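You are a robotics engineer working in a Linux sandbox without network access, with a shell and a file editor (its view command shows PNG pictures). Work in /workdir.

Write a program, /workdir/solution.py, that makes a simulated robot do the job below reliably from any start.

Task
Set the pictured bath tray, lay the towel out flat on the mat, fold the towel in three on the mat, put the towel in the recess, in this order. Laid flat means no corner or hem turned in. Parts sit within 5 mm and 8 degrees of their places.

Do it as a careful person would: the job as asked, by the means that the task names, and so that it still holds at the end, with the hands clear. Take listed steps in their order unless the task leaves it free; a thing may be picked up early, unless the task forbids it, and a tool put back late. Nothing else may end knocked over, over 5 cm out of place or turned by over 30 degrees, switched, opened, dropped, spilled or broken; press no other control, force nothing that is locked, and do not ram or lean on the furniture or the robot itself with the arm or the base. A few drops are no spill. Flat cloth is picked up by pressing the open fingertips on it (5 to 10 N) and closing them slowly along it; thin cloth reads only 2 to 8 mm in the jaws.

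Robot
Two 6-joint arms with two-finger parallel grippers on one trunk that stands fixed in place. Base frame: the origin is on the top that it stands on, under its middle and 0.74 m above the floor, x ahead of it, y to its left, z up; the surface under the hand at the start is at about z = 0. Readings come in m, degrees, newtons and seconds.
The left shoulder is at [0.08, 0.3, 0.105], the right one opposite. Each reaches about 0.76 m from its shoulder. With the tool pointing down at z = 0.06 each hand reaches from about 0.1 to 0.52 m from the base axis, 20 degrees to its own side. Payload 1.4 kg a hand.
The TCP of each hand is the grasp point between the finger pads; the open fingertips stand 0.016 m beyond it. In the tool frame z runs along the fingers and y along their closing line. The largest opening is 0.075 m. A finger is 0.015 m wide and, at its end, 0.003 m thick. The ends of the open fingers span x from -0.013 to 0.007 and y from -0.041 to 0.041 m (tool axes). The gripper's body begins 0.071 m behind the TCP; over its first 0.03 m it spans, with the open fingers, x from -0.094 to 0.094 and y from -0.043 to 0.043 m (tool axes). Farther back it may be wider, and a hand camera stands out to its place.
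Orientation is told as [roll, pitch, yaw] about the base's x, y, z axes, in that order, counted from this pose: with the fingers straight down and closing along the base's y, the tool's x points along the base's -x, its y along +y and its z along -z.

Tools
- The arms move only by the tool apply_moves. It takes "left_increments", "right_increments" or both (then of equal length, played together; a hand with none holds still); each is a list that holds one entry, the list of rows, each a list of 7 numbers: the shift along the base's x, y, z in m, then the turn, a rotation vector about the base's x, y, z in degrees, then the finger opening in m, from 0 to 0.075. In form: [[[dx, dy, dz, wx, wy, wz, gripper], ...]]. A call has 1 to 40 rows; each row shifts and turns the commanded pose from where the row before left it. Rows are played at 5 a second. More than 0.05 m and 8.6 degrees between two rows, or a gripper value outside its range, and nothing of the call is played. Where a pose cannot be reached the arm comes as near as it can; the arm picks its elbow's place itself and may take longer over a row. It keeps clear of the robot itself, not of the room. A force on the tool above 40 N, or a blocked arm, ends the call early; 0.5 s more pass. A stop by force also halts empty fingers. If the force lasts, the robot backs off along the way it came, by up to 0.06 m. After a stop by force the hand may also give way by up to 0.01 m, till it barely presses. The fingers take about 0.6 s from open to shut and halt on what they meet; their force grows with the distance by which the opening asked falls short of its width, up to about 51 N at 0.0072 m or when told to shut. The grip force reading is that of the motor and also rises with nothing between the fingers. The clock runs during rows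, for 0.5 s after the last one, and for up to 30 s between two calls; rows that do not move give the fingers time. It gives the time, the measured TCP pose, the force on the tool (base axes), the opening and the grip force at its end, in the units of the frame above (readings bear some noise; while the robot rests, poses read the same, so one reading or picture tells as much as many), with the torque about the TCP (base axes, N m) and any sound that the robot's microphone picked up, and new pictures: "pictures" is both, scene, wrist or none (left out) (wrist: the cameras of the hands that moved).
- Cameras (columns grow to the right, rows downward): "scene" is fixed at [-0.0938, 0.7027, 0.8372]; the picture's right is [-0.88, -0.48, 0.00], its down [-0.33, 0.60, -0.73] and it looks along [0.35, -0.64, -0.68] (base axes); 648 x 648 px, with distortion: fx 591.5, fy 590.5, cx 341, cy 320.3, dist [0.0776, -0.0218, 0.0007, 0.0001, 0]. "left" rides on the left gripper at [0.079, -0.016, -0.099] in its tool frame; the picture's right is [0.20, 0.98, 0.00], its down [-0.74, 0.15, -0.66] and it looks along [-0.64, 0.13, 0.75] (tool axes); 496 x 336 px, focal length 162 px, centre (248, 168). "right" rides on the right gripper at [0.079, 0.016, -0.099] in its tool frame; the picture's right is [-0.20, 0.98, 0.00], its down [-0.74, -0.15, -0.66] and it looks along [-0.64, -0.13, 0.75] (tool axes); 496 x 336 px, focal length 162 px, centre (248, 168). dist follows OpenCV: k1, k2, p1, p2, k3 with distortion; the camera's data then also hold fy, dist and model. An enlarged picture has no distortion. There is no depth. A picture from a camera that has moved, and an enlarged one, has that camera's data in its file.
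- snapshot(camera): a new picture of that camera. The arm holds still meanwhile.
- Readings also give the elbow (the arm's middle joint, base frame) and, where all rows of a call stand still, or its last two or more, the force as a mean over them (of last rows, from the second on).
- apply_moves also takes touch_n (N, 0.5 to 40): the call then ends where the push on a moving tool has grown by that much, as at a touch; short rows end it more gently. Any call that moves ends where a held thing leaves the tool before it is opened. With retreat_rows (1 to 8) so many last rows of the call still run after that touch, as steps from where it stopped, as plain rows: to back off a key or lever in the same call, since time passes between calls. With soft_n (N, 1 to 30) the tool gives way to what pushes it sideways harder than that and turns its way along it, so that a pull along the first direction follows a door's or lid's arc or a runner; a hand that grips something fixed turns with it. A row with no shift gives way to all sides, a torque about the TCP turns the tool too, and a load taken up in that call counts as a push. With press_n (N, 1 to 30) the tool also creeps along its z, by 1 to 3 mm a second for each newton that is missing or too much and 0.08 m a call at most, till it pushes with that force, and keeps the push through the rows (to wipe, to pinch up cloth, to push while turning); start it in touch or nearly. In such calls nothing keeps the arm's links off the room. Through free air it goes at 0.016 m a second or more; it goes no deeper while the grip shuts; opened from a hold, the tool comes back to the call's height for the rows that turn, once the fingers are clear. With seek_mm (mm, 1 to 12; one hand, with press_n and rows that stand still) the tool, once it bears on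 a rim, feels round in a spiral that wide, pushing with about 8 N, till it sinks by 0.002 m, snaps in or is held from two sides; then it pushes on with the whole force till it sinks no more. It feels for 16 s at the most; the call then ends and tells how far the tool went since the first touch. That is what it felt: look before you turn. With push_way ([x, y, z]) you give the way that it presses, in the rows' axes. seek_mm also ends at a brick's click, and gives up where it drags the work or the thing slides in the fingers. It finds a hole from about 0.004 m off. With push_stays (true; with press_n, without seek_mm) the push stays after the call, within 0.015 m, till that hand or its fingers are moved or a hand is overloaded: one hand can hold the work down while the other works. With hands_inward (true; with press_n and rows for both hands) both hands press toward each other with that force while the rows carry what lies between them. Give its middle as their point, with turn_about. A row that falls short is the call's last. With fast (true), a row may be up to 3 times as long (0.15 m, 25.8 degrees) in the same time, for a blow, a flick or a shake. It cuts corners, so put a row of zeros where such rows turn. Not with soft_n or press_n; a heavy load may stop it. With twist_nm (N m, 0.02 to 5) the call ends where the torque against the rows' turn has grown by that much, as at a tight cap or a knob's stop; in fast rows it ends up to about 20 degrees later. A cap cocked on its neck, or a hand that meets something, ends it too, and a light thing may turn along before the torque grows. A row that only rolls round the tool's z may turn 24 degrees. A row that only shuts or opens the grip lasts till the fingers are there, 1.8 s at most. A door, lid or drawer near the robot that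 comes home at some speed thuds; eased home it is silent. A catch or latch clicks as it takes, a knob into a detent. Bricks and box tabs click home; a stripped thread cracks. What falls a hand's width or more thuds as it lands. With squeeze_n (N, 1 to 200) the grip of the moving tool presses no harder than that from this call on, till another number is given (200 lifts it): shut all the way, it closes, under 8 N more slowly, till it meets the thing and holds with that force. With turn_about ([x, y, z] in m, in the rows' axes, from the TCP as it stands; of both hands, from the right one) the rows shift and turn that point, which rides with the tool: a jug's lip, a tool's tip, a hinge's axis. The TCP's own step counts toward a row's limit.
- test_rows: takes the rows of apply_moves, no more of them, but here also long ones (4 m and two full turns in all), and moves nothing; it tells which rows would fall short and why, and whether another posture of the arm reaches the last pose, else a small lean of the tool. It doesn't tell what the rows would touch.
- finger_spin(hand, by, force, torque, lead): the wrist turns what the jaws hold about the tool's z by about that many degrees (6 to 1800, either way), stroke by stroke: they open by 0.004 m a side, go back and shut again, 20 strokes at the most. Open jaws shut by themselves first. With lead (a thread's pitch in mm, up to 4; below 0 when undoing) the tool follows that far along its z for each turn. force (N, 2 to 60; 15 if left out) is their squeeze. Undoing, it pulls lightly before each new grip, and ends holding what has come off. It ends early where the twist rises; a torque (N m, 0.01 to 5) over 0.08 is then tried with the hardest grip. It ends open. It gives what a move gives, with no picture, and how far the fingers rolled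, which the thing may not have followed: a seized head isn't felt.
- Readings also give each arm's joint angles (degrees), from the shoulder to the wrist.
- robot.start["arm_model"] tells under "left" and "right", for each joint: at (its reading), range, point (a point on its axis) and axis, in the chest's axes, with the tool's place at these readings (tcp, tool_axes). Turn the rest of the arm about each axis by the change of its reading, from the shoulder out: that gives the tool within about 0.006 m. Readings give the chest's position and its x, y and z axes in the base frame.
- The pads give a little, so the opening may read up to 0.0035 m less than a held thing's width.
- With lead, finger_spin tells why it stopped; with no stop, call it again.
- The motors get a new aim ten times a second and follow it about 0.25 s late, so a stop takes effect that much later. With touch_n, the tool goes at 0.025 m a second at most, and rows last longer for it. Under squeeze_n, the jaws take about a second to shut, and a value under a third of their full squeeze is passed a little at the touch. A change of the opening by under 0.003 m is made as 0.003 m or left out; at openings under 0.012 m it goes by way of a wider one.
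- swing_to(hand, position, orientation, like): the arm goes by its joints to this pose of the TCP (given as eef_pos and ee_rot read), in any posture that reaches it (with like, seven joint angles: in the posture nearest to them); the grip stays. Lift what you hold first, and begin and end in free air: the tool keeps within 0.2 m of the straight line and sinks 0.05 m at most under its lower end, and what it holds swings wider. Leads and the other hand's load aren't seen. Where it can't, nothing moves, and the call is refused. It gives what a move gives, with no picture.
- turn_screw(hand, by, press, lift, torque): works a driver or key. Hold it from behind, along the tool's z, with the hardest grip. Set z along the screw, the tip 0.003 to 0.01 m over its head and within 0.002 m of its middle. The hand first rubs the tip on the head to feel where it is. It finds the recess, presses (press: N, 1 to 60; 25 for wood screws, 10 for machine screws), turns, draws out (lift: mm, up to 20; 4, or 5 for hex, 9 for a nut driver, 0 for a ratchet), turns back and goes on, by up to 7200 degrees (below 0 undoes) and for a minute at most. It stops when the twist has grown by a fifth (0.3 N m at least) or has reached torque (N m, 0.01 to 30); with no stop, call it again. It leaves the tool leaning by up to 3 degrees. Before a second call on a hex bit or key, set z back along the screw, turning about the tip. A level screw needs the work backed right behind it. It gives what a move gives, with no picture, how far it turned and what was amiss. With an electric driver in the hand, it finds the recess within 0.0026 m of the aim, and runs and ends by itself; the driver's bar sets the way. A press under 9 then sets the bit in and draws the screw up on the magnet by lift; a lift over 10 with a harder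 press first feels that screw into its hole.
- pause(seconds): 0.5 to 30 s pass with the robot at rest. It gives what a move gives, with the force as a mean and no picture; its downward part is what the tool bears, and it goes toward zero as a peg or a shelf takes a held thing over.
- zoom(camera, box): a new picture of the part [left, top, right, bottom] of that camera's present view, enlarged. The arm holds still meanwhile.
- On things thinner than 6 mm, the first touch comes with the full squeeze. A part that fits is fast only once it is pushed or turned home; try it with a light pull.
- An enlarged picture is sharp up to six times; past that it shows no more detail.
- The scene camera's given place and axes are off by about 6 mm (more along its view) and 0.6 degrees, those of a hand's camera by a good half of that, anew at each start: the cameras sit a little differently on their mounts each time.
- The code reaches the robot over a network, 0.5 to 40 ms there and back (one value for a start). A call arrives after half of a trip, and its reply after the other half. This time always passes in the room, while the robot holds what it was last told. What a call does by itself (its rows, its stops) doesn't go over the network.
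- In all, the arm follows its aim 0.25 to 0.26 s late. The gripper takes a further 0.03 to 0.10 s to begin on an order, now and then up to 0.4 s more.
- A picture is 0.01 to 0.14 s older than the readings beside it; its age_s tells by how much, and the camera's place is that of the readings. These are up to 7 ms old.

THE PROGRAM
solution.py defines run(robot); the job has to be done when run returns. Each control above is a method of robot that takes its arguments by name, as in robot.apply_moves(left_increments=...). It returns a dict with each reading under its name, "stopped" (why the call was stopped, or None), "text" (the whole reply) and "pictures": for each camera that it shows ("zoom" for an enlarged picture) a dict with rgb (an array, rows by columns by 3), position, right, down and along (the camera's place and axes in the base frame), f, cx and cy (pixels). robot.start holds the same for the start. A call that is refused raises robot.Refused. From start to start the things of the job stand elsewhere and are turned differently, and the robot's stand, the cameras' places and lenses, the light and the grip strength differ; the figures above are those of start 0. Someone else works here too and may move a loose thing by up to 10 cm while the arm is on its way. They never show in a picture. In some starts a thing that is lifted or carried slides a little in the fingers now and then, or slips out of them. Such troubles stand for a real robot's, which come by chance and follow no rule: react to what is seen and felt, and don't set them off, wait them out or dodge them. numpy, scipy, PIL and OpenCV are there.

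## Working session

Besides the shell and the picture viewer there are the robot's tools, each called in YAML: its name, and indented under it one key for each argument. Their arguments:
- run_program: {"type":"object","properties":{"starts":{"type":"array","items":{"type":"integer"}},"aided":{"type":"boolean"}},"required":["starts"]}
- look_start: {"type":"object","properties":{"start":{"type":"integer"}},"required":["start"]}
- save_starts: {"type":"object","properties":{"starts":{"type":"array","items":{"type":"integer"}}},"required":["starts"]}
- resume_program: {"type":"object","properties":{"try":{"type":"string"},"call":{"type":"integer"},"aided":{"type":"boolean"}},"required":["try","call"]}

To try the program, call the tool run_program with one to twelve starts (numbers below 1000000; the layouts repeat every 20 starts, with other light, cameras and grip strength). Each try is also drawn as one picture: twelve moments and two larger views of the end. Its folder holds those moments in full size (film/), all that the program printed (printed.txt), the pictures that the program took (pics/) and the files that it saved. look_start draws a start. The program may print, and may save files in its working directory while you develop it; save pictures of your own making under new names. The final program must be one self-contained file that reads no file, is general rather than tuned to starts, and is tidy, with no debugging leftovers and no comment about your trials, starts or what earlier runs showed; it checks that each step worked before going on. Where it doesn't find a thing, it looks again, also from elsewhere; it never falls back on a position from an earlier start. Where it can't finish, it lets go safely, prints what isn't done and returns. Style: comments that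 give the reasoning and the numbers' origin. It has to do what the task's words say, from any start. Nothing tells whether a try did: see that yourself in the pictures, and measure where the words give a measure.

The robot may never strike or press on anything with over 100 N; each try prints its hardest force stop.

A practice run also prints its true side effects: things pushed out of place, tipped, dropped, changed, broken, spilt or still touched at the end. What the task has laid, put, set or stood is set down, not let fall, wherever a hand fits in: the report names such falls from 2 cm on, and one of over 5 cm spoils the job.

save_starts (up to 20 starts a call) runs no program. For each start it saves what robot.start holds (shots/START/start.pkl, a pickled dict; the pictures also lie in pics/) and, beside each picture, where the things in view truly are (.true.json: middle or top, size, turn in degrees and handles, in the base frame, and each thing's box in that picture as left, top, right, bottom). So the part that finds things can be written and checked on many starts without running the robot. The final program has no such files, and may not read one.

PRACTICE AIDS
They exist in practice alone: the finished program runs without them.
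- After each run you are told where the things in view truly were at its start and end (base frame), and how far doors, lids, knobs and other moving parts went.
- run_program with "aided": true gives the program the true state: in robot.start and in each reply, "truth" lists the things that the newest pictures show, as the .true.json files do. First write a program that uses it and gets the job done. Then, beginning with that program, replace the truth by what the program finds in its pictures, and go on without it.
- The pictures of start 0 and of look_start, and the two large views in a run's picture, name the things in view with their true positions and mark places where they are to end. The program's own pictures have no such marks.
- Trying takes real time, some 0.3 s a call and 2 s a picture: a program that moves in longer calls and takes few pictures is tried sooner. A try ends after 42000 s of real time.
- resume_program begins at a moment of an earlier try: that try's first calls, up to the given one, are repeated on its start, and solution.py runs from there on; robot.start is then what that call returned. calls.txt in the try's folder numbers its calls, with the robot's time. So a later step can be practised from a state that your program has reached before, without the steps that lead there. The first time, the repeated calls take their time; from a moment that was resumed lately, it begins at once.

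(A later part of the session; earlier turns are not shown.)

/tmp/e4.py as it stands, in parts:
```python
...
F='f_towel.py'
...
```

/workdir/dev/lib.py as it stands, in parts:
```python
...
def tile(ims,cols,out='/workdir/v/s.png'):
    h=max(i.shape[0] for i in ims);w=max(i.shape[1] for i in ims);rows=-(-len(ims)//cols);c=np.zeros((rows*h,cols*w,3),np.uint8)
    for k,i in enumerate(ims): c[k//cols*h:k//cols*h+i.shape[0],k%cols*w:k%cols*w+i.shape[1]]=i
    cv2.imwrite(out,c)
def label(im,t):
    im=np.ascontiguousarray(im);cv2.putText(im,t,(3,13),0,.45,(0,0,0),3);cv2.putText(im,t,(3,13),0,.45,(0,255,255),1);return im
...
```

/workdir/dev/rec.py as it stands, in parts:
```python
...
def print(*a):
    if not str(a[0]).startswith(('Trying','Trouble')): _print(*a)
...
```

run_program:
  starts: [212,213,214,215,216,217,218,219,220,221,222,224]

```text
start 212: the program ran to its end; ended at 712 s after 448 calls; force stops 0; side effects: none; picture: runs/029_start212/film.png
truly, at the start (base frame, m): bath oil bottle middle [0.147, -0.561, 0.044], turned -70.0 degrees; lotion bottle middle [0.502, -0.445, 0.044], turned -69.0 degrees; mouthwash bottle middle [0.39, -0.511, 0.044], turned 31.0 degrees; cotton bud tub middle [0.473, -0.543, 0.038], turned 107.0 degrees; tub lid middle [0.222, -0.531, 0.009], turned -105.0 degrees; soap dish middle [0.352, -0.412, 0.009], turned 10.0 degrees; soap bar middle [0.256, -0.407, 0.011], turned -37.0 degrees; towel middle [0.434, 0.366, 0.018], its own corners [[0.551, 0.411, 0.003], [0.511, 0.286, 0.003], [0.364, 0.233, 0.003], [0.4, 0.504, 0.003]], 37% lying open; mat top [0.36, 0.085, 0.0], turned -90.0 degrees; recess top [0.355, -0.186, 0.006], turned -90.0 degrees; soap carton middle [0.22, -0.684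, 0.01], turned -87.0 degrees; comb carton middle [0.284, -0.66, 0.009], turned -84.0 degrees; shampoo miniature middle [0.339, -0.614, 0.039], turned -44.0 degrees; face wipes pack middle [0.23, -0.8, 0.009], turned -90.0 degrees; toothbrush carton middle [0.402, -0.702, 0.01], turned -75.0 degrees; toothbrush carton middle [0.358, -0.785, 0.01], turned -80.0 degrees
truly, at the end (base frame, m): bath oil bottle middle [0.366, -0.307, 0.052], turned 9.0 degrees; lotion bottle middle [0.43, -0.307, 0.052], turned -55.0 degrees; mouthwash bottle middle [0.49, -0.307, 0.052], turned 57.0 degrees; cotton bud tub middle [0.296, -0.307, 0.05], turned -170.0 degrees; tub lid middle [0.296, -0.307, 0.087], turned -59.0 degrees; soap dish middle [0.219, -0.307, 0.026], turned 90.0 degrees; soap bar middle [0.219, -0.308, 0.039], turned -89.0 degrees; towel middle [0.359, -0.188, 0.016], its own corners [[0.221, -0.225, 0.028], [0.506, -0.224, 0.03], [0.503, -0.145, 0.017], [0.211, -0.152, 0.02]], 33% lying open; mat top [0.36, 0.085, 0.0], turned -90.0 degrees; recess top [0.355, -0.186, 0.006], turned -90.0 degrees; bath tray middle [0.355, -0.235, 0.012], turned -90.0 degrees; shampoo miniature middle [0.339, -0.614, 0.039], turned -44.0 degrees; bath tray leaflet middle [0.635, -0.2, 0.133], turned -90.0 degrees; comb carton middle [0.284, -0.66, 0.009], turned -84.0 degrees
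truly, parts that move: light switch rocker turns from -7 (shut) to 7 (open) degrees: 7 at the start, 7 to 7 on the way, 7 at the end
Trying again: a move was stopped in row 4 (right hand): the held thing left the tool; the commanded pose is now the measured one.
Trying again: a move was stopped in row 4 (right hand): the held thing left the tool; the commanded pose is now the measured one.
The tray is set and the folded towel lies in its recess.

start 213: the program ran to its end; ended at 710 s after 464 calls; force stops 0; side effects: none; picture: runs/029_start213/film.png
truly, at the start (base frame, m): bath oil bottle middle [0.151, -0.457, 0.044], turned -1.0 degrees; lotion bottle middle [0.215, -0.405, 0.044], turned -113.0 degrees; mouthwash bottle middle [0.476, -0.475, 0.044], turned 136.0 degrees; cotton bud tub middle [0.368, -0.55, 0.038], turned -122.0 degrees; tub lid middle [0.334, -0.425, 0.009], turned -38.0 degrees; soap dish middle [0.237, -0.511, 0.009], turned -62.0 degrees; soap bar middle [0.046, -0.482, 0.011], turned 42.0 degrees; towel middle [0.402, 0.356, 0.022], its own corners [[0.504, 0.371, 0.003], [0.442, 0.258, 0.003], [0.282, 0.285, 0.003], [0.452, 0.429, 0.009]], 26% lying open; recess top [0.305, -0.186, 0.006], turned -90.0 degrees; shampoo miniature middle [0.289, -0.614, 0.039], turned -44.0 degrees; comb carton middle [0.234, -0.66, 0.009], turned -84.0 degrees; soap carton middle [0.17, -0.684, 0.01], turned -87.0 degrees; toothbrush carton middle [0.352, -0.702, 0.01], turned -75.0 degrees; face wipes pack middle [0.18, -0.8, 0.009], turned -90.0 degrees; face wipes pack middle [0.435, -0.632, 0.009], turned 0.0 degrees; toothbrush carton middle [0.308, -0.785, 0.01], turned -80.0 degrees
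truly, at the end (base frame, m): bath oil bottle middle [0.316, -0.308, 0.052], turned 80.0 degrees; lotion bottle middle [0.378, -0.306, 0.052], turned -60.0 degrees; mouthwash bottle middle [0.441, -0.306, 0.052], turned 162.0 degrees; cotton bud tub middle [0.247, -0.307, 0.05], turned -81.0 degrees; tub lid middle [0.247, -0.307, 0.087], turned -24.0 degrees; soap dish middle [0.17, -0.308, 0.026], turned 90.0 degrees; soap bar middle [0.17, -0.307, 0.039], turned -90.0 degrees; towel middle [0.309, -0.188, 0.016], its own corners [[0.447, -0.138, 0.016], [0.159, -0.156, 0.017], [0.167, -0.233, 0.027], [0.455, -0.215, 0.035]], 34% lying open; mat top [0.31, 0.085, 0.0], turned -90.0 degrees; recess top [0.305, -0.186, 0.006], turned -90.0 degrees; bath tray middle [0.305, -0.235, 0.012], turned -90.0 degrees; bath tray leaflet middle [0.585, -0.2, 0.133], turned -90.0 degrees; shampoo miniature middle [0.289, -0.614, 0.039], turned -44.0 degrees; face wipes pack middle [0.435, -0.632, 0.009], turned 0.0 degrees; comb carton middle [0.234, -0.66, 0.009], turned -84.0 degrees
truly, parts that move: light switch rocker turns from -7 (shut) to 7 (open) degrees: 7 at the start, 7 to 7 on the way, 7 at the end
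The tray is set and the folded towel lies in its recess.

start 214: the program ran to its end; ended at 565 s after 377 calls; force stops 0; side effects: none; picture: runs/029_start214/film.png
truly, at the start (base frame, m): bath oil bottle middle [0.512, -0.503, 0.044], turned -166.0 degrees; lotion bottle middle [0.401, -0.398, 0.044], turned -80.0 degrees; mouthwash bottle middle [0.409, -0.494, 0.044], turned 39.0 degrees; cotton bud tub middle [0.198, -0.408, 0.038], turned 22.0 degrees; tub lid middle [0.127, -0.545, 0.009], turned -9.0 degrees; soap dish middle [0.316, -0.454, 0.009], turned 40.0 degrees; soap bar middle [0.114, -0.476, 0.011], turned 5.0 degrees; towel middle [0.337, 0.457, 0.02], its own corners [[0.435, 0.489, 0.003], [0.387, 0.362, 0.003], [0.23, 0.355, 0.003], [0.383, 0.547, 0.021]], 29% lying open; mat top [0.36, 0.085, 0.0], turned -90.0 degrees; recess top [0.355, -0.186, 0.006], turned -90.0 degrees; shampoo miniature middle [0.339, -0.614, 0.039], turned -44.0 degrees; comb carton middle [0.284, -0.66, 0.009], turned -84.0 degrees; soap carton middle [0.22, -0.684, 0.01], turned -87.0 degrees; bath tray middle [0.355, -0.235, 0.012], turned -90.0 degrees; toothbrush carton middle [0.402, -0.702, 0.01], turned -75.0 degrees; face wipes pack middle [0.485, -0.632, 0.009], turned 0.0 degrees
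truly, at the end (base frame, m): bath oil bottle middle [0.366, -0.306, 0.052], turned -144.0 degrees; lotion bottle middle [0.43, -0.307, 0.052], turned -31.0 degrees; mouthwash bottle middle [0.49, -0.306, 0.052], turned 77.0 degrees; cotton bud tub middle [0.298, -0.306, 0.05], turned 80.0 degrees; tub lid middle [0.298, -0.306, 0.087], turned 73.0 degrees; soap dish middle [0.221, -0.308, 0.026], turned -90.0 degrees; soap bar middle [0.22, -0.309, 0.039], turned 91.0 degrees; towel middle [0.354, -0.187, 0.015], its own corners [[0.215, -0.143, 0.019], [0.206, -0.228, 0.028], [0.495, -0.24, 0.034], [0.507, -0.156, 0.018]], 36% lying open; mat top [0.36, 0.085, 0.0], turned -90.0 degrees; recess top [0.355, -0.186, 0.006], turned -90.0 degrees; bath tray middle [0.355, -0.235, 0.012], turned -90.0 degrees; shampoo miniature middle [0.339, -0.614, 0.039], turned -44.0 degrees; bath tray leaflet middle [0.635, -0.2, 0.133], turned -90.0 degrees; comb carton middle [0.284, -0.66, 0.009], turned -84.0 degrees; face wipes pack middle [0.485, -0.632, 0.009], turned 0.0 degrees
truly, parts that move: light switch rocker turns from -7 (shut) to 7 (open) degrees: 7 at the start, 7 to 7 on the way, 7 at the end
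The tray is set and the folded towel lies in its recess.

start 215: the program ran to its end; ended at 896 s after 575 calls; force stops 0; side effects: none; picture: runs/029_start215/film.png
truly, at the start (base frame, m): bath oil bottle middle [0.483, -0.306, 0.044], turned -38.0 degrees; lotion bottle middle [0.383, -0.316, 0.044], turned -175.0 degrees; mouthwash bottle middle [0.639, -0.388, 0.044], turned -69.0 degrees; cotton bud tub middle [0.548, -0.432, 0.038], turned 21.0 degrees; tub lid middle [0.24, -0.436, 0.009], turned -160.0 degrees; soap dish middle [0.247, -0.335, 0.009], turned -137.0 degrees; soap bar middle [0.123, -0.488, 0.011], turned -1.0 degrees; towel middle [0.371, 0.553, 0.02], its own corners [[0.459, 0.61, 0.003], [0.433, 0.485, 0.003], [0.349, 0.411, 0.021], [0.378, 0.67, 0.003]], 29% lying open; mat top [0.36, 0.185, 0.0], turned -90.0 degrees; recess top [0.355, -0.086, 0.006], turned -90.0 degrees; shampoo miniature middle [0.339, -0.514, 0.039], turned -44.0 degrees; comb carton middle [0.284, -0.56, 0.009], turned -84.0 degrees; soap carton middle [0.22, -0.584, 0.01], turned -87.0 degrees; toothbrush carton middle [0.402, -0.602, 0.01], turned -75.0 degrees; face wipes pack middle [0.485, -0.532, 0.009], turned 0.0 degrees; toothbrush carton middle [0.358, -0.685, 0.01], turned -80.0 degrees
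truly, at the end (base frame, m): bath oil bottle middle [0.366, -0.207, 0.052], turned -39.0 degrees; lotion bottle middle [0.43, -0.206, 0.052], turned -166.0 degrees; mouthwash bottle middle [0.49, -0.208, 0.052], turned -59.0 degrees; cotton bud tub middle [0.297, -0.208, 0.05], turned 52.0 degrees; tub lid middle [0.297, -0.208, 0.087], turned 179.0 degrees; soap dish middle [0.219, -0.207, 0.026], turned -89.0 degrees; soap bar middle [0.22, -0.206, 0.039], turned -89.0 degrees; towel middle [0.359, -0.091, 0.016], its own corners [[0.504, -0.052, 0.018], [0.213, -0.052, 0.019], [0.218, -0.116, 0.043], [0.501, -0.123, 0.034]], 35% lying open; mat top [0.36, 0.185, 0.0], turned -90.0 degrees; recess top [0.355, -0.086, 0.006], turned -90.0 degrees; bath tray middle [0.355, -0.135, 0.012], turned -90.0 degrees; shampoo miniature middle [0.339, -0.514, 0.039], turned -44.0 degrees; comb carton middle [0.284, -0.56, 0.009], turned -84.0 degrees; soap carton middle [0.22, -0.584, 0.01], turned -87.0 degrees; face wipes pack middle [0.485, -0.532, 0.009], turned 0.0 degrees; toothbrush carton middle [0.402, -0.602, 0.01], turned -75.0 degrees
truly, parts that move: light switch rocker turns from -7 (shut) to 7 (open) degrees: 7 at the start, 7 to 7 on the way, 7 at the end
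Trying again: the fingers have no hold on the towel.
The tray is set and the folded towel lies in its recess.

start 216: the program ran to its end; ended at 973 s after 615 calls; force stops 0; side effects: none; picture: runs/029_start216/film.png
truly, at the start (base frame, m): bath oil bottle middle [0.437, -0.4, 0.044], turned 16.0 degrees; lotion bottle middle [0.405, -0.538, 0.044], turned -19.0 degrees; mouthwash bottle middle [0.57, -0.475, 0.044], turned 57.0 degrees; cotton bud tub middle [0.272, -0.505, 0.038], turned 87.0 degrees; tub lid middle [0.224, -0.601, 0.009], turned -174.0 degrees; soap dish middle [0.327, -0.43, 0.009], turned 2.0 degrees; soap bar middle [0.214, -0.44, 0.011], turned -82.0 degrees; towel middle [0.365, 0.42, 0.019], its own corners [[0.461, 0.48, 0.004], [0.445, 0.339, 0.003], [0.285, 0.313, 0.003], [0.327, 0.552, 0.003]], 37% lying open; mat top [0.36, 0.085, 0.0], turned -90.0 degrees; recess top [0.355, -0.186, 0.006], turned -90.0 degrees; soap carton middle [0.22, -0.684, 0.01], turned -87.0 degrees; comb carton middle [0.284, -0.66, 0.009], turned -84.0 degrees; shampoo miniature middle [0.339, -0.614, 0.039], turned -44.0 degrees; face wipes pack middle [0.23, -0.8, 0.009], turned -90.0 degrees; toothbrush carton middle [0.402, -0.702, 0.01], turned -75.0 degrees; toothbrush carton middle [0.358, -0.785, 0.01], turned -80.0 degrees
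truly, at the end (base frame, m): bath oil bottle middle [0.368, -0.307, 0.052], turned 52.0 degrees; lotion bottle middle [0.428, -0.307, 0.052], turned 18.0 degrees; mouthwash bottle middle [0.49, -0.306, 0.052], turned 58.0 degrees; cotton bud tub middle [0.297, -0.307, 0.05], turned 135.0 degrees; tub lid middle [0.298, -0.307, 0.087], turned -164.0 degrees; soap dish middle [0.219, -0.306, 0.026], turned -90.0 degrees; soap bar middle [0.221, -0.307, 0.039], turned -90.0 degrees; towel middle [0.361, -0.191, 0.016], its own corners [[0.503, -0.152, 0.017], [0.217, -0.154, 0.028], [0.216, -0.236, 0.028], [0.506, -0.229, 0.035]], 35% lying open; mat top [0.36, 0.085, 0.0], turned -90.0 degrees; recess top [0.355, -0.186, 0.006], turned -90.0 degrees; bath tray middle [0.355, -0.235, 0.012], turned -90.0 degrees; shampoo miniature middle [0.339, -0.614, 0.039], turned -44.0 degrees; bath tray leaflet middle [0.635, -0.2, 0.133], turned -90.0 degrees; comb carton middle [0.284, -0.66, 0.009], turned -84.0 degrees; face wipes pack middle [0.485, -0.632, 0.009], turned 0.0 degrees
truly, parts that move: light switch rocker turns from -7 (shut) to 7 (open) degrees: 7 at the start, 7 to 7 on the way, 7 at the end
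Trying again: the fingers have no hold on the towel.
The tray is set and the folded towel lies in its recess.

start 217: the program ran to its end; ended at 1517 s after 838 calls; force stops 0; side effects: none; picture: runs/029_start217/film.png
truly, at the start (base frame, m): bath oil bottle middle [0.649, -0.472, 0.044], turned 51.0 degrees; lotion bottle middle [0.506, -0.482, 0.044], turned -168.0 degrees; mouthwash bottle middle [0.57, -0.462, 0.044], turned -96.0 degrees; cotton bud tub middle [0.336, -0.529, 0.038], turned 92.0 degrees; tub lid middle [0.067, -0.503, 0.009], turned 86.0 degrees; soap dish middle [0.225, -0.411, 0.009], turned 12.0 degrees; soap bar middle [0.325, -0.405, 0.011], turned 88.0 degrees; towel middle [0.426, 0.451, 0.024], its own corners [[0.505, 0.529, 0.003], [0.515, 0.405, 0.003], [0.403, 0.337, 0.006], [0.413, 0.541, 0.003]], 25% lying open; mat top [0.36, 0.085, 0.0], turned -90.0 degrees; recess top [0.355, -0.186, 0.006], turned -90.0 degrees; shampoo miniature middle [0.339, -0.614, 0.039], turned -44.0 degrees; comb carton middle [0.284, -0.66, 0.009], turned -84.0 degrees; soap carton middle [0.22, -0.684, 0.01], turned -87.0 degrees; bath tray middle [0.355, -0.235, 0.012], turned -90.0 degrees; toothbrush carton middle [0.402, -0.702, 0.01], turned -75.0 degrees; face wipes pack middle [0.485, -0.632, 0.009], turned 0.0 degrees
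truly, at the end (base frame, m): bath oil bottle middle [0.366, -0.306, 0.052], turned -61.0 degrees; lotion bottle middle [0.428, -0.306, 0.052], turned -143.0 degrees; mouthwash bottle middle [0.491, -0.308, 0.052], turned 161.0 degrees; cotton bud tub middle [0.297, -0.307, 0.05], turned 92.0 degrees; tub lid middle [0.297, -0.307, 0.087], turned 174.0 degrees; soap dish middle [0.22, -0.306, 0.026], turned 91.0 degrees; soap bar middle [0.221, -0.305, 0.039], turned -89.0 degrees; towel middle [0.36, -0.188, 0.016], its own corners [[0.493, -0.149, 0.018], [0.506, -0.222, 0.033], [0.23, -0.235, 0.029], [0.215, -0.156, 0.018]], 36% lying open; mat top [0.36, 0.085, 0.0], turned -90.0 degrees; recess top [0.355, -0.186, 0.006], turned -90.0 degrees; bath tray middle [0.355, -0.235, 0.012], turned -90.0 degrees; shampoo miniature middle [0.339, -0.614, 0.039], turned -44.0 degrees; bath tray leaflet middle [0.635, -0.2, 0.133], turned -90.0 degrees; comb carton middle [0.284, -0.66, 0.009], turned -84.0 degrees; face wipes pack middle [0.485, -0.632, 0.009], turned 0.0 degrees
truly, parts that move: light switch rocker turns from -7 (shut) to 7 (open) degrees: 7 at the start, 7 to 7 on the way, 7 at the end
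Trying again: a move was stopped in row 4 (right hand): the held thing left the tool; the commanded pose is now the measured one.
Trying again: the bath oil is no longer where it was.
Trying again: the mouthwash is not where it was set down.
Trying again: a move was stopped in row 4 (right hand): the held thing left the tool; the commanded pose is now the measured one.
Trying again: the bath oil cannot be brought to its place as it is held.
Trying again: the bath oil cannot be brought to its place as it is held.
Trying again: a pose on the way is out of reach.
Trying again: the bath oil cannot be brought to its place as it is held.
Trying again: the fingers have no hold on the towel.
The tray is set and the folded towel lies in its recess.

start 218: the program ran to its end; ended at 610 s after 394 calls; force stops 0; side effects: none; picture: runs/029_start218/film.png
truly, at the start (base frame, m): bath oil bottle middle [0.367, -0.477, 0.044], turned 30.0 degrees; lotion bottle middle [0.554, -0.487, 0.044], turned -160.0 degrees; mouthwash bottle middle [0.259, -0.407, 0.044], turned -178.0 degrees; cotton bud tub middle [0.268, -0.559, 0.038], turned 46.0 degrees; tub lid middle [0.46, -0.444, 0.009], turned -57.0 degrees; soap dish middle [0.083, -0.5, 0.009], turned -149.0 degrees; soap bar middle [0.19, -0.406, 0.011], turned -98.0 degrees; towel middle [0.464, 0.448, 0.02], its own corners [[0.569, 0.46, 0.003], [0.495, 0.361, 0.003], [0.413, 0.317, 0.019], [0.508, 0.543, 0.003]], 29% lying open; mat top [0.36, 0.085, 0.0], turned -90.0 degrees; recess top [0.355, -0.186, 0.006], turned -90.0 degrees; shampoo miniature middle [0.339, -0.614, 0.039], turned -44.0 degrees; comb carton middle [0.284, -0.66, 0.009], turned -84.0 degrees; soap carton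 middle [0.22, -0.684, 0.01], turned -87.0 degrees; bath tray middle [0.355, -0.235, 0.012], turned -90.0 degrees; toothbrush carton middle [0.402, -0.702, 0.01], turned -75.0 degrees; face wipes pack middle [0.485, -0.632, 0.009], turned 0.0 degrees
truly, at the end (base frame, m): bath oil bottle middle [0.366, -0.307, 0.052], turned 53.0 degrees; lotion bottle middle [0.428, -0.307, 0.052], turned -149.0 degrees; mouthwash bottle middle [0.491, -0.306, 0.052], turned -149.0 degrees; cotton bud tub middle [0.297, -0.306, 0.05], turned 116.0 degrees; tub lid middle [0.297, -0.306, 0.087], turned -45.0 degrees; soap dish middle [0.219, -0.307, 0.026], turned 90.0 degrees; soap bar middle [0.217, -0.307, 0.039], turned -89.0 degrees; towel middle [0.357, -0.19, 0.016], its own corners [[0.495, -0.153, 0.016], [0.501, -0.229, 0.035], [0.218, -0.241, 0.024], [0.212, -0.153, 0.017]], 36% lying open; mat top [0.36, 0.085, 0.0], turned -90.0 degrees; recess top [0.355, -0.186, 0.006], turned -90.0 degrees; bath tray middle [0.355, -0.235, 0.012], turned -90.0 degrees; bath tray leaflet middle [0.635, -0.2, 0.133], turned -90.0 degrees; shampoo miniature middle [0.339, -0.614, 0.039], turned -44.0 degrees; comb carton middle [0.284, -0.66, 0.009], turned -84.0 degrees
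truly, parts that move: light switch rocker turns from -7 (shut) to 7 (open) degrees: 7 at the start, 7 to 7 on the way, 7 at the end
Trying again: the fingers missed the dish.
The tray is set and the folded towel lies in its recess.

start 219: the program ran to its end; ended at 927 s after 570 calls; force stops 0; side effects: none; picture: runs/029_start219/film.png
truly, at the start (base frame, m): bath oil bottle middle [0.41, -0.444, 0.044], turned 89.0 degrees; lotion bottle middle [0.284, -0.471, 0.044], turned -43.0 degrees; mouthwash bottle middle [0.359, -0.506, 0.044], turned 123.0 degrees; cotton bud tub middle [0.552, -0.451, 0.038], turned -85.0 degrees; tub lid middle [0.182, -0.478, 0.009], turned 154.0 degrees; soap dish middle [0.368, -0.375, 0.009], turned -1.0 degrees; soap bar middle [0.255, -0.38, 0.011], turned -93.0 degrees; towel middle [0.374, 0.429, 0.017], its own corners [[0.49, 0.438, 0.003], [0.425, 0.326, 0.003], [0.28, 0.323, 0.003], [0.364, 0.576, 0.003]], 41% lying open; mat top [0.36, 0.135, 0.0], turned -90.0 degrees; recess top [0.355, -0.136, 0.006], turned -90.0 degrees; shampoo miniature middle [0.339, -0.564, 0.039], turned -44.0 degrees; soap carton middle [0.22, -0.634, 0.01], turned -87.0 degrees; comb carton middle [0.284, -0.61, 0.009], turned -84.0 degrees; toothbrush carton middle [0.402, -0.652, 0.01], turned -75.0 degrees; face wipes pack middle [0.23, -0.75, 0.009], turned -90.0 degrees; toothbrush carton middle [0.358, -0.735, 0.01], turned -80.0 degrees
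truly, at the end (base frame, m): bath oil bottle middle [0.366, -0.257, 0.052], turned 116.0 degrees; lotion bottle middle [0.429, -0.258, 0.052], turned -30.0 degrees; mouthwash bottle middle [0.49, -0.257, 0.052], turned 79.0 degrees; cotton bud tub middle [0.296, -0.257, 0.05], turned -50.0 degrees; tub lid middle [0.296, -0.257, 0.087], turned -145.0 degrees; soap dish middle [0.221, -0.256, 0.026], turned 91.0 degrees; soap bar middle [0.222, -0.256, 0.039], turned 91.0 degrees; towel middle [0.36, -0.141, 0.016], its own corners [[0.5, -0.101, 0.016], [0.21, -0.105, 0.016], [0.224, -0.191, 0.03], [0.503, -0.19, 0.025]], 35% lying open; mat top [0.36, 0.135, 0.0], turned -90.0 degrees; recess top [0.355, -0.136, 0.006], turned -90.0 degrees; bath tray middle [0.355, -0.185, 0.012], turned -90.0 degrees; shampoo miniature middle [0.339, -0.564, 0.039], turned -44.0 degrees; comb carton middle [0.284, -0.61, 0.009], turned -84.0 degrees; bath tray leaflet middle [0.635, -0.15, 0.133], turned -90.0 degrees; face wipes pack middle [0.485, -0.582, 0.009], turned 0.0 degrees; soap carton middle [0.22, -0.634, 0.01], turned -87.0 degrees
truly, parts that move: light switch rocker turns from -7 (shut) to 7 (open) degrees: 7 at the start, 7 to 7 on the way, 7 at the end
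Trying again: the fingers have no hold on the towel.
The tray is set and the folded towel lies in its recess.

start 220: the program ran to its end; ended at 621 s after 411 calls; force stops 0; side effects: none; picture: runs/029_start220/film.png
truly, at the start (base frame, m): bath oil bottle middle [0.486, -0.422, 0.044], turned 71.0 degrees; lotion bottle middle [0.479, -0.539, 0.044], turned 110.0 degrees; mouthwash bottle middle [0.41, -0.431, 0.044], turned 14.0 degrees; cotton bud tub middle [0.387, -0.51, 0.038], turned 107.0 degrees; tub lid middle [0.23, -0.553, 0.009], turned -86.0 degrees; soap dish middle [0.301, -0.441, 0.009], turned -3.0 degrees; soap bar middle [0.212, -0.411, 0.011], turned -128.0 degrees; towel middle [0.372, 0.429, 0.024], its own corners [[0.447, 0.475, 0.004], [0.431, 0.344, 0.003], [0.263, 0.344, 0.003], [0.409, 0.511, 0.007]], 26% lying open; mat top [0.36, 0.085, 0.0], turned -90.0 degrees; recess top [0.355, -0.186, 0.006], turned -90.0 degrees; shampoo miniature middle [0.339, -0.614, 0.039], turned -44.0 degrees; soap carton middle [0.22, -0.684, 0.01], turned -87.0 degrees; comb carton middle [0.284, -0.66, 0.009], turned -84.0 degrees; face wipes pack middle [0.23, -0.8, 0.009], turned -90.0 degrees; toothbrush carton middle [0.402, -0.702, 0.01], turned -75.0 degrees; toothbrush carton middle [0.358, -0.785, 0.01], turned -80.0 degrees
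truly, at the end (base frame, m): bath oil bottle middle [0.366, -0.308, 0.052], turned 83.0 degrees; lotion bottle middle [0.429, -0.306, 0.052], turned 146.0 degrees; mouthwash bottle middle [0.49, -0.306, 0.052], turned 24.0 degrees; cotton bud tub middle [0.298, -0.307, 0.05], turned 145.0 degrees; tub lid middle [0.298, -0.306, 0.087], turned -32.0 degrees; soap dish middle [0.219, -0.306, 0.026], turned -90.0 degrees; soap bar middle [0.221, -0.305, 0.039], turned 91.0 degrees; towel middle [0.367, -0.192, 0.016], its own corners [[0.234, -0.151, 0.029], [0.215, -0.221, 0.036], [0.505, -0.229, 0.035], [0.515, -0.153, 0.016]], 33% lying open; mat top [0.36, 0.085, 0.0], turned -90.0 degrees; recess top [0.355, -0.186, 0.006], turned -90.0 degrees; bath tray middle [0.355, -0.235, 0.012], turned -90.0 degrees; shampoo miniature middle [0.339, -0.614, 0.039], turned -44.0 degrees; bath tray leaflet middle [0.635, -0.2, 0.133], turned -90.0 degrees; comb carton middle [0.284, -0.66, 0.009], turned -84.0 degrees; face wipes pack middle [0.485, -0.632, 0.009], turned 0.0 degrees
truly, parts that move: light switch rocker turns from -7 (shut) to 7 (open) degrees: 7 at the start, 7 to 7 on the way, 7 at the end
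Trying again: the tub is no longer where it was.
The tray is set and the folded towel lies in its recess.

start 221: the program ran to its end; ended at 783 s after 471 calls; force stops 0; side effects: none; picture: runs/029_start221/film.png
truly, at the start (base frame, m): bath oil bottle middle [0.354, -0.358, 0.044], turned 57.0 degrees; lotion bottle middle [0.591, -0.419, 0.044], turned -64.0 degrees; mouthwash bottle middle [0.384, -0.487, 0.044], turned 164.0 degrees; cotton bud tub middle [0.447, -0.372, 0.038], turned 171.0 degrees; tub lid middle [0.179, -0.414, 0.009], turned -162.0 degrees; soap dish middle [0.271, -0.385, 0.009], turned 175.0 degrees; soap bar middle [0.32, -0.477, 0.011], turned -73.0 degrees; towel middle [0.35, 0.502, 0.019], its own corners [[0.442, 0.561, 0.003], [0.433, 0.423, 0.003], [0.281, 0.374, 0.003], [0.317, 0.636, 0.003]], 36% lying open; recess top [0.305, -0.136, 0.006], turned -90.0 degrees; shampoo miniature middle [0.289, -0.564, 0.039], turned -44.0 degrees; comb carton middle [0.234, -0.61, 0.009], turned -84.0 degrees; soap carton middle [0.17, -0.634, 0.01], turned -87.0 degrees; toothbrush carton middle [0.352, -0.652, 0.01], turned -75.0 degrees; face wipes pack middle [0.435, -0.582, 0.009], turned 0.0 degrees; face wipes pack middle [0.18, -0.75, 0.009], turned -90.0 degrees; toothbrush carton middle [0.308, -0.735, 0.01], turned -80.0 degrees
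truly, at the end (base frame, m): bath oil bottle middle [0.316, -0.258, 0.052], turned 68.0 degrees; lotion bottle middle [0.38, -0.256, 0.052], turned -65.0 degrees; mouthwash bottle middle [0.441, -0.258, 0.052], turned -122.0 degrees; cotton bud tub middle [0.246, -0.257, 0.05], turned 164.0 degrees; tub lid middle [0.246, -0.257, 0.087], turned -43.0 degrees; soap dish middle [0.171, -0.258, 0.026], turned -90.0 degrees; soap bar middle [0.173, -0.257, 0.039], turned 91.0 degrees; towel middle [0.307, -0.138, 0.016], its own corners [[0.45, -0.185, 0.03], [0.457, -0.105, 0.021], [0.171, -0.097, 0.021], [0.16, -0.168, 0.03]], 35% lying open; mat top [0.31, 0.135, 0.0], turned -90.0 degrees; recess top [0.305, -0.136, 0.006], turned -90.0 degrees; bath tray middle [0.305, -0.185, 0.012], turned -90.0 degrees; shampoo miniature middle [0.289, -0.564, 0.039], turned -44.0 degrees; bath tray leaflet middle [0.585, -0.15, 0.133], turned -90.0 degrees; face wipes pack middle [0.435, -0.582, 0.009], turned 0.0 degrees; comb carton middle [0.234, -0.61, 0.009], turned -84.0 degrees; soap carton middle [0.17, -0.634, 0.01], turned -87.0 degrees
truly, parts that move: light switch rocker turns from -7 (shut) to 7 (open) degrees: 7 at the start, 7 to 7 on the way, 7 at the end
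Trying again: the fingers have no hold on the towel.
The tray is set and the folded towel lies in its recess.

start 222: the program ran to its end; ended at 1044 s after 658 calls; force stops 0; side effects: none; picture: runs/029_start222/film.png
truly, at the start (base frame, m): bath oil bottle middle [0.275, -0.555, 0.044], turned -115.0 degrees; lotion bottle middle [0.537, -0.455, 0.044], turned -139.0 degrees; mouthwash bottle middle [0.454, -0.454, 0.044], turned 95.0 degrees; cotton bud tub middle [0.39, -0.412, 0.038], turned -68.0 degrees; tub lid middle [0.064, -0.482, 0.009], turned 164.0 degrees; soap dish middle [0.601, -0.561, 0.009], turned -143.0 degrees; soap bar middle [0.218, -0.467, 0.011], turned -33.0 degrees; towel middle [0.402, 0.363, 0.023], its own corners [[0.483, 0.435, 0.003], [0.475, 0.297, 0.003], [0.342, 0.248, 0.003], [0.415, 0.455, 0.004]], 25% lying open; mat top [0.36, 0.085, 0.0], turned -90.0 degrees; recess top [0.355, -0.186, 0.006], turned -90.0 degrees; shampoo miniature middle [0.339, -0.614, 0.039], turned -44.0 degrees; comb carton middle [0.284, -0.66, 0.009], turned -84.0 degrees; soap carton middle [0.22, -0.684, 0.01], turned -87.0 degrees; bath tray middle [0.355, -0.235, 0.012], turned -90.0 degrees; toothbrush carton middle [0.402, -0.702, 0.01], turned -75.0 degrees; face wipes pack middle [0.485, -0.632, 0.009], turned 0.0 degrees
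truly, at the end (base frame, m): bath oil bottle middle [0.366, -0.307, 0.052], turned -52.0 degrees; lotion bottle middle [0.428, -0.308, 0.052], turned -164.0 degrees; mouthwash bottle middle [0.49, -0.308, 0.052], turned 117.0 degrees; cotton bud tub middle [0.296, -0.306, 0.05], turned -45.0 degrees; tub lid middle [0.296, -0.307, 0.087], turned -92.0 degrees; soap dish middle [0.22, -0.307, 0.026], turned 90.0 degrees; soap bar middle [0.221, -0.308, 0.039], turned -90.0 degrees; towel middle [0.358, -0.189, 0.016], its own corners [[0.225, -0.239, 0.026], [0.504, -0.219, 0.031], [0.49, -0.142, 0.019], [0.208, -0.155, 0.019]], 35% lying open; mat top [0.36, 0.085, 0.0], turned -90.0 degrees; recess top [0.356, -0.187, 0.006], turned -90.0 degrees; bath tray middle [0.355, -0.236, 0.012], turned -90.0 degrees; shampoo miniature middle [0.339, -0.614, 0.039], turned -44.0 degrees; bath tray leaflet middle [0.635, -0.2, 0.133], turned -90.0 degrees; comb carton middle [0.284, -0.66, 0.009], turned -84.0 degrees
truly, parts that move: light switch rocker turns from -7 (shut) to 7 (open) degrees: 7 at the start, 7 to 7 on the way, 7 at the end
Trying again: the fingers missed the dish.
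Trying again: the fingers missed the dish.
Trying again: the fingers have no hold on the towel.
The tray is set and the folded towel lies in its recess.

start 224: the program ran to its end; ended at 594 s after 391 calls; force stops 0; side effects: none; picture: runs/029_start224/film.png
truly, at the start (base frame, m): bath oil bottle middle [0.265, -0.532, 0.044], turned 68.0 degrees; lotion bottle middle [0.465, -0.569, 0.044], turned 18.0 degrees; mouthwash bottle middle [0.61, -0.457, 0.044], turned 179.0 degrees; cotton bud tub middle [0.494, -0.483, 0.038], turned -7.0 degrees; tub lid middle [0.342, -0.533, 0.009], turned 148.0 degrees; soap dish middle [0.34, -0.425, 0.009], turned 19.0 degrees; soap bar middle [0.24, -0.448, 0.011], turned 133.0 degrees; towel middle [0.426, 0.434, 0.016], its own corners [[0.538, 0.444, 0.003], [0.481, 0.326, 0.003], [0.316, 0.347, 0.003], [0.408, 0.581, 0.003]], 42% lying open; mat top [0.36, 0.085, 0.0], turned -90.0 degrees; recess top [0.355, -0.186, 0.006], turned -90.0 degrees; shampoo miniature middle [0.339, -0.614, 0.039], turned -44.0 degrees; comb carton middle [0.284, -0.66, 0.009], turned -84.0 degrees; soap carton middle [0.22, -0.684, 0.01], turned -87.0 degrees; bath tray middle [0.355, -0.235, 0.012], turned -90.0 degrees; toothbrush carton middle [0.402, -0.702, 0.01], turned -75.0 degrees; face wipes pack middle [0.485, -0.632, 0.009], turned 0.0 degrees
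truly, at the end (base frame, m): bath oil bottle middle [0.366, -0.306, 0.052], turned 116.0 degrees; lotion bottle middle [0.43, -0.306, 0.052], turned 101.0 degrees; mouthwash bottle middle [0.49, -0.306, 0.052], turned 177.0 degrees; cotton bud tub middle [0.298, -0.307, 0.05], turned 16.0 degrees; tub lid middle [0.298, -0.307, 0.087], turned 106.0 degrees; soap dish middle [0.22, -0.306, 0.026], turned 90.0 degrees; soap bar middle [0.221, -0.306, 0.039], turned 90.0 degrees; towel middle [0.354, -0.193, 0.016], its own corners [[0.205, -0.153, 0.018], [0.213, -0.231, 0.039], [0.505, -0.231, 0.038], [0.495, -0.152, 0.017]], 35% lying open; mat top [0.36, 0.085, 0.0], turned -90.0 degrees; recess top [0.355, -0.186, 0.006], turned -90.0 degrees; bath tray middle [0.355, -0.235, 0.012], turned -90.0 degrees; shampoo miniature middle [0.339, -0.614, 0.039], turned -44.0 degrees; bath tray leaflet middle [0.636, -0.198, 0.133], turned -90.0 degrees; comb carton middle [0.284, -0.66, 0.009], turned -84.0 degrees
truly, parts that move: light switch rocker turns from -7 (shut) to 7 (open) degrees: 7 at the start, 7 to 7 on the way, 7 at the end
The tray is set and the folded towel lies in its recess.
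```

```bash
cd /workdir; md5sum solution.py solution_029.txt; cd runs/029_start214; ls; ls pics | wc -l; ls pics | tail -12 | tr '\n' ' '; tail -30 calls.txt | cut -c1-170; cat pics/$(ls pics | grep zoom | grep json | tail -1) | tr -d ' \n' | cut -c1-600
```

```text
de5d883986f7ddb316ec8aa0cb9893c0  solution.py
de5d883986f7ddb316ec8aa0cb9893c0  solution_029.txt
calls.txt
film
film.png
pics
printed.txt
solution.py
296
400_right.json 400_right.png 408_left.json 408_left.png 409_zoom.json 409_zoom.png 412_right.json 412_right.png 414_right.json 414_right.png 416_right.json 416_right.png 348 509.0 s snapshot
349 510.4 s apply_moves
350 511.3 s apply_moves
351 512.2 s apply_moves
352 513.1 s apply_moves
353 514.0 s apply_moves
354 516.5 s apply_moves
355 518.0 s apply_moves
356 519.4 s apply_moves
357 520.7 s apply_moves
358 526.2 s apply_moves
359 526.2 s snapshot
360 526.3 s snapshot
361 528.1 s apply_moves
362 529.2 s apply_moves
363 530.8 s apply_moves
364 532.8 s apply_moves
365 537.2 s apply_moves
366 544.5 s apply_moves
367 544.5 s snapshot
368 544.6 s zoom
369 549.5 s apply_moves
370 553.2 s apply_moves
371 553.2 s snapshot
372 555.8 s apply_moves
373 555.8 s snapshot
374 559.1 s apply_moves
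375 559.1 s snapshot
376 560.1 s apply_moves
377 565.0 s apply_moves
{"position":[0.295,0.0181,0.5497],"right":[-0.7654,-0.1088,-0.6343],"down":[0.0092,0.9837,-0.1798],"along":[0.6435,-0.1434,-0.7519],"f":335.7,"cx":5.3,"cy":236.4,"age_s":0.035}
```

```bash
cd /workdir/dev; cat > t133.py <<'E'
from lib import *
# from the saved pictures alone: the last towel overviews of each try.  t133 run n starts...
ims=[];n=int(sys.argv[2])
for s in sys.argv[3:]:
    d=f'../runs/{sys.argv[1]}_start{s}/pics/';F=sorted(glob.glob(d+'*.png'),key=lambda f:int(os.path.basename(f).split('_')[0]))
    G=[]
    for a,b in zip(F,F[1:]):
        if a.endswith('left.png') and b.endswith('zoom.png'):
            k=int(os.path.basename(b).split('_')[0])
            if G and k-G[-1][-1][0]<=6: G[-1].append((k,b))
            else: G.append([(k,b)])
    print(s,len(G),'overviews')
    for g in G[-n:]:
        im=cv2.imread(g[0][1]);im=cv2.resize(im,None,fx=290/im.shape[0],fy=290/im.shape[0],interpolation=cv2.INTER_AREA);ims.append(label(im,f'{s}:{g[0][0]}'))
tile(ims,n)
E
python3 t133.py 029 4 212 213 214 215; cp ../v/s.png ../v/s1.png; python3 t133.py 029 4 216 217 218 219; cp ../v/s.png ../v/s2.png; python3 t133.py 029 4 220 221 222 224; cp ../v/s.png ../v/s3.png
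```

```text
212 8 overviews
213 8 overviews
214 7 overviews
215 13 overviews
216 16 overviews
217 13 overviews
218 7 overviews
219 14 overviews
220 7 overviews
221 9 overviews
222 14 overviews
224 8 overviews
```

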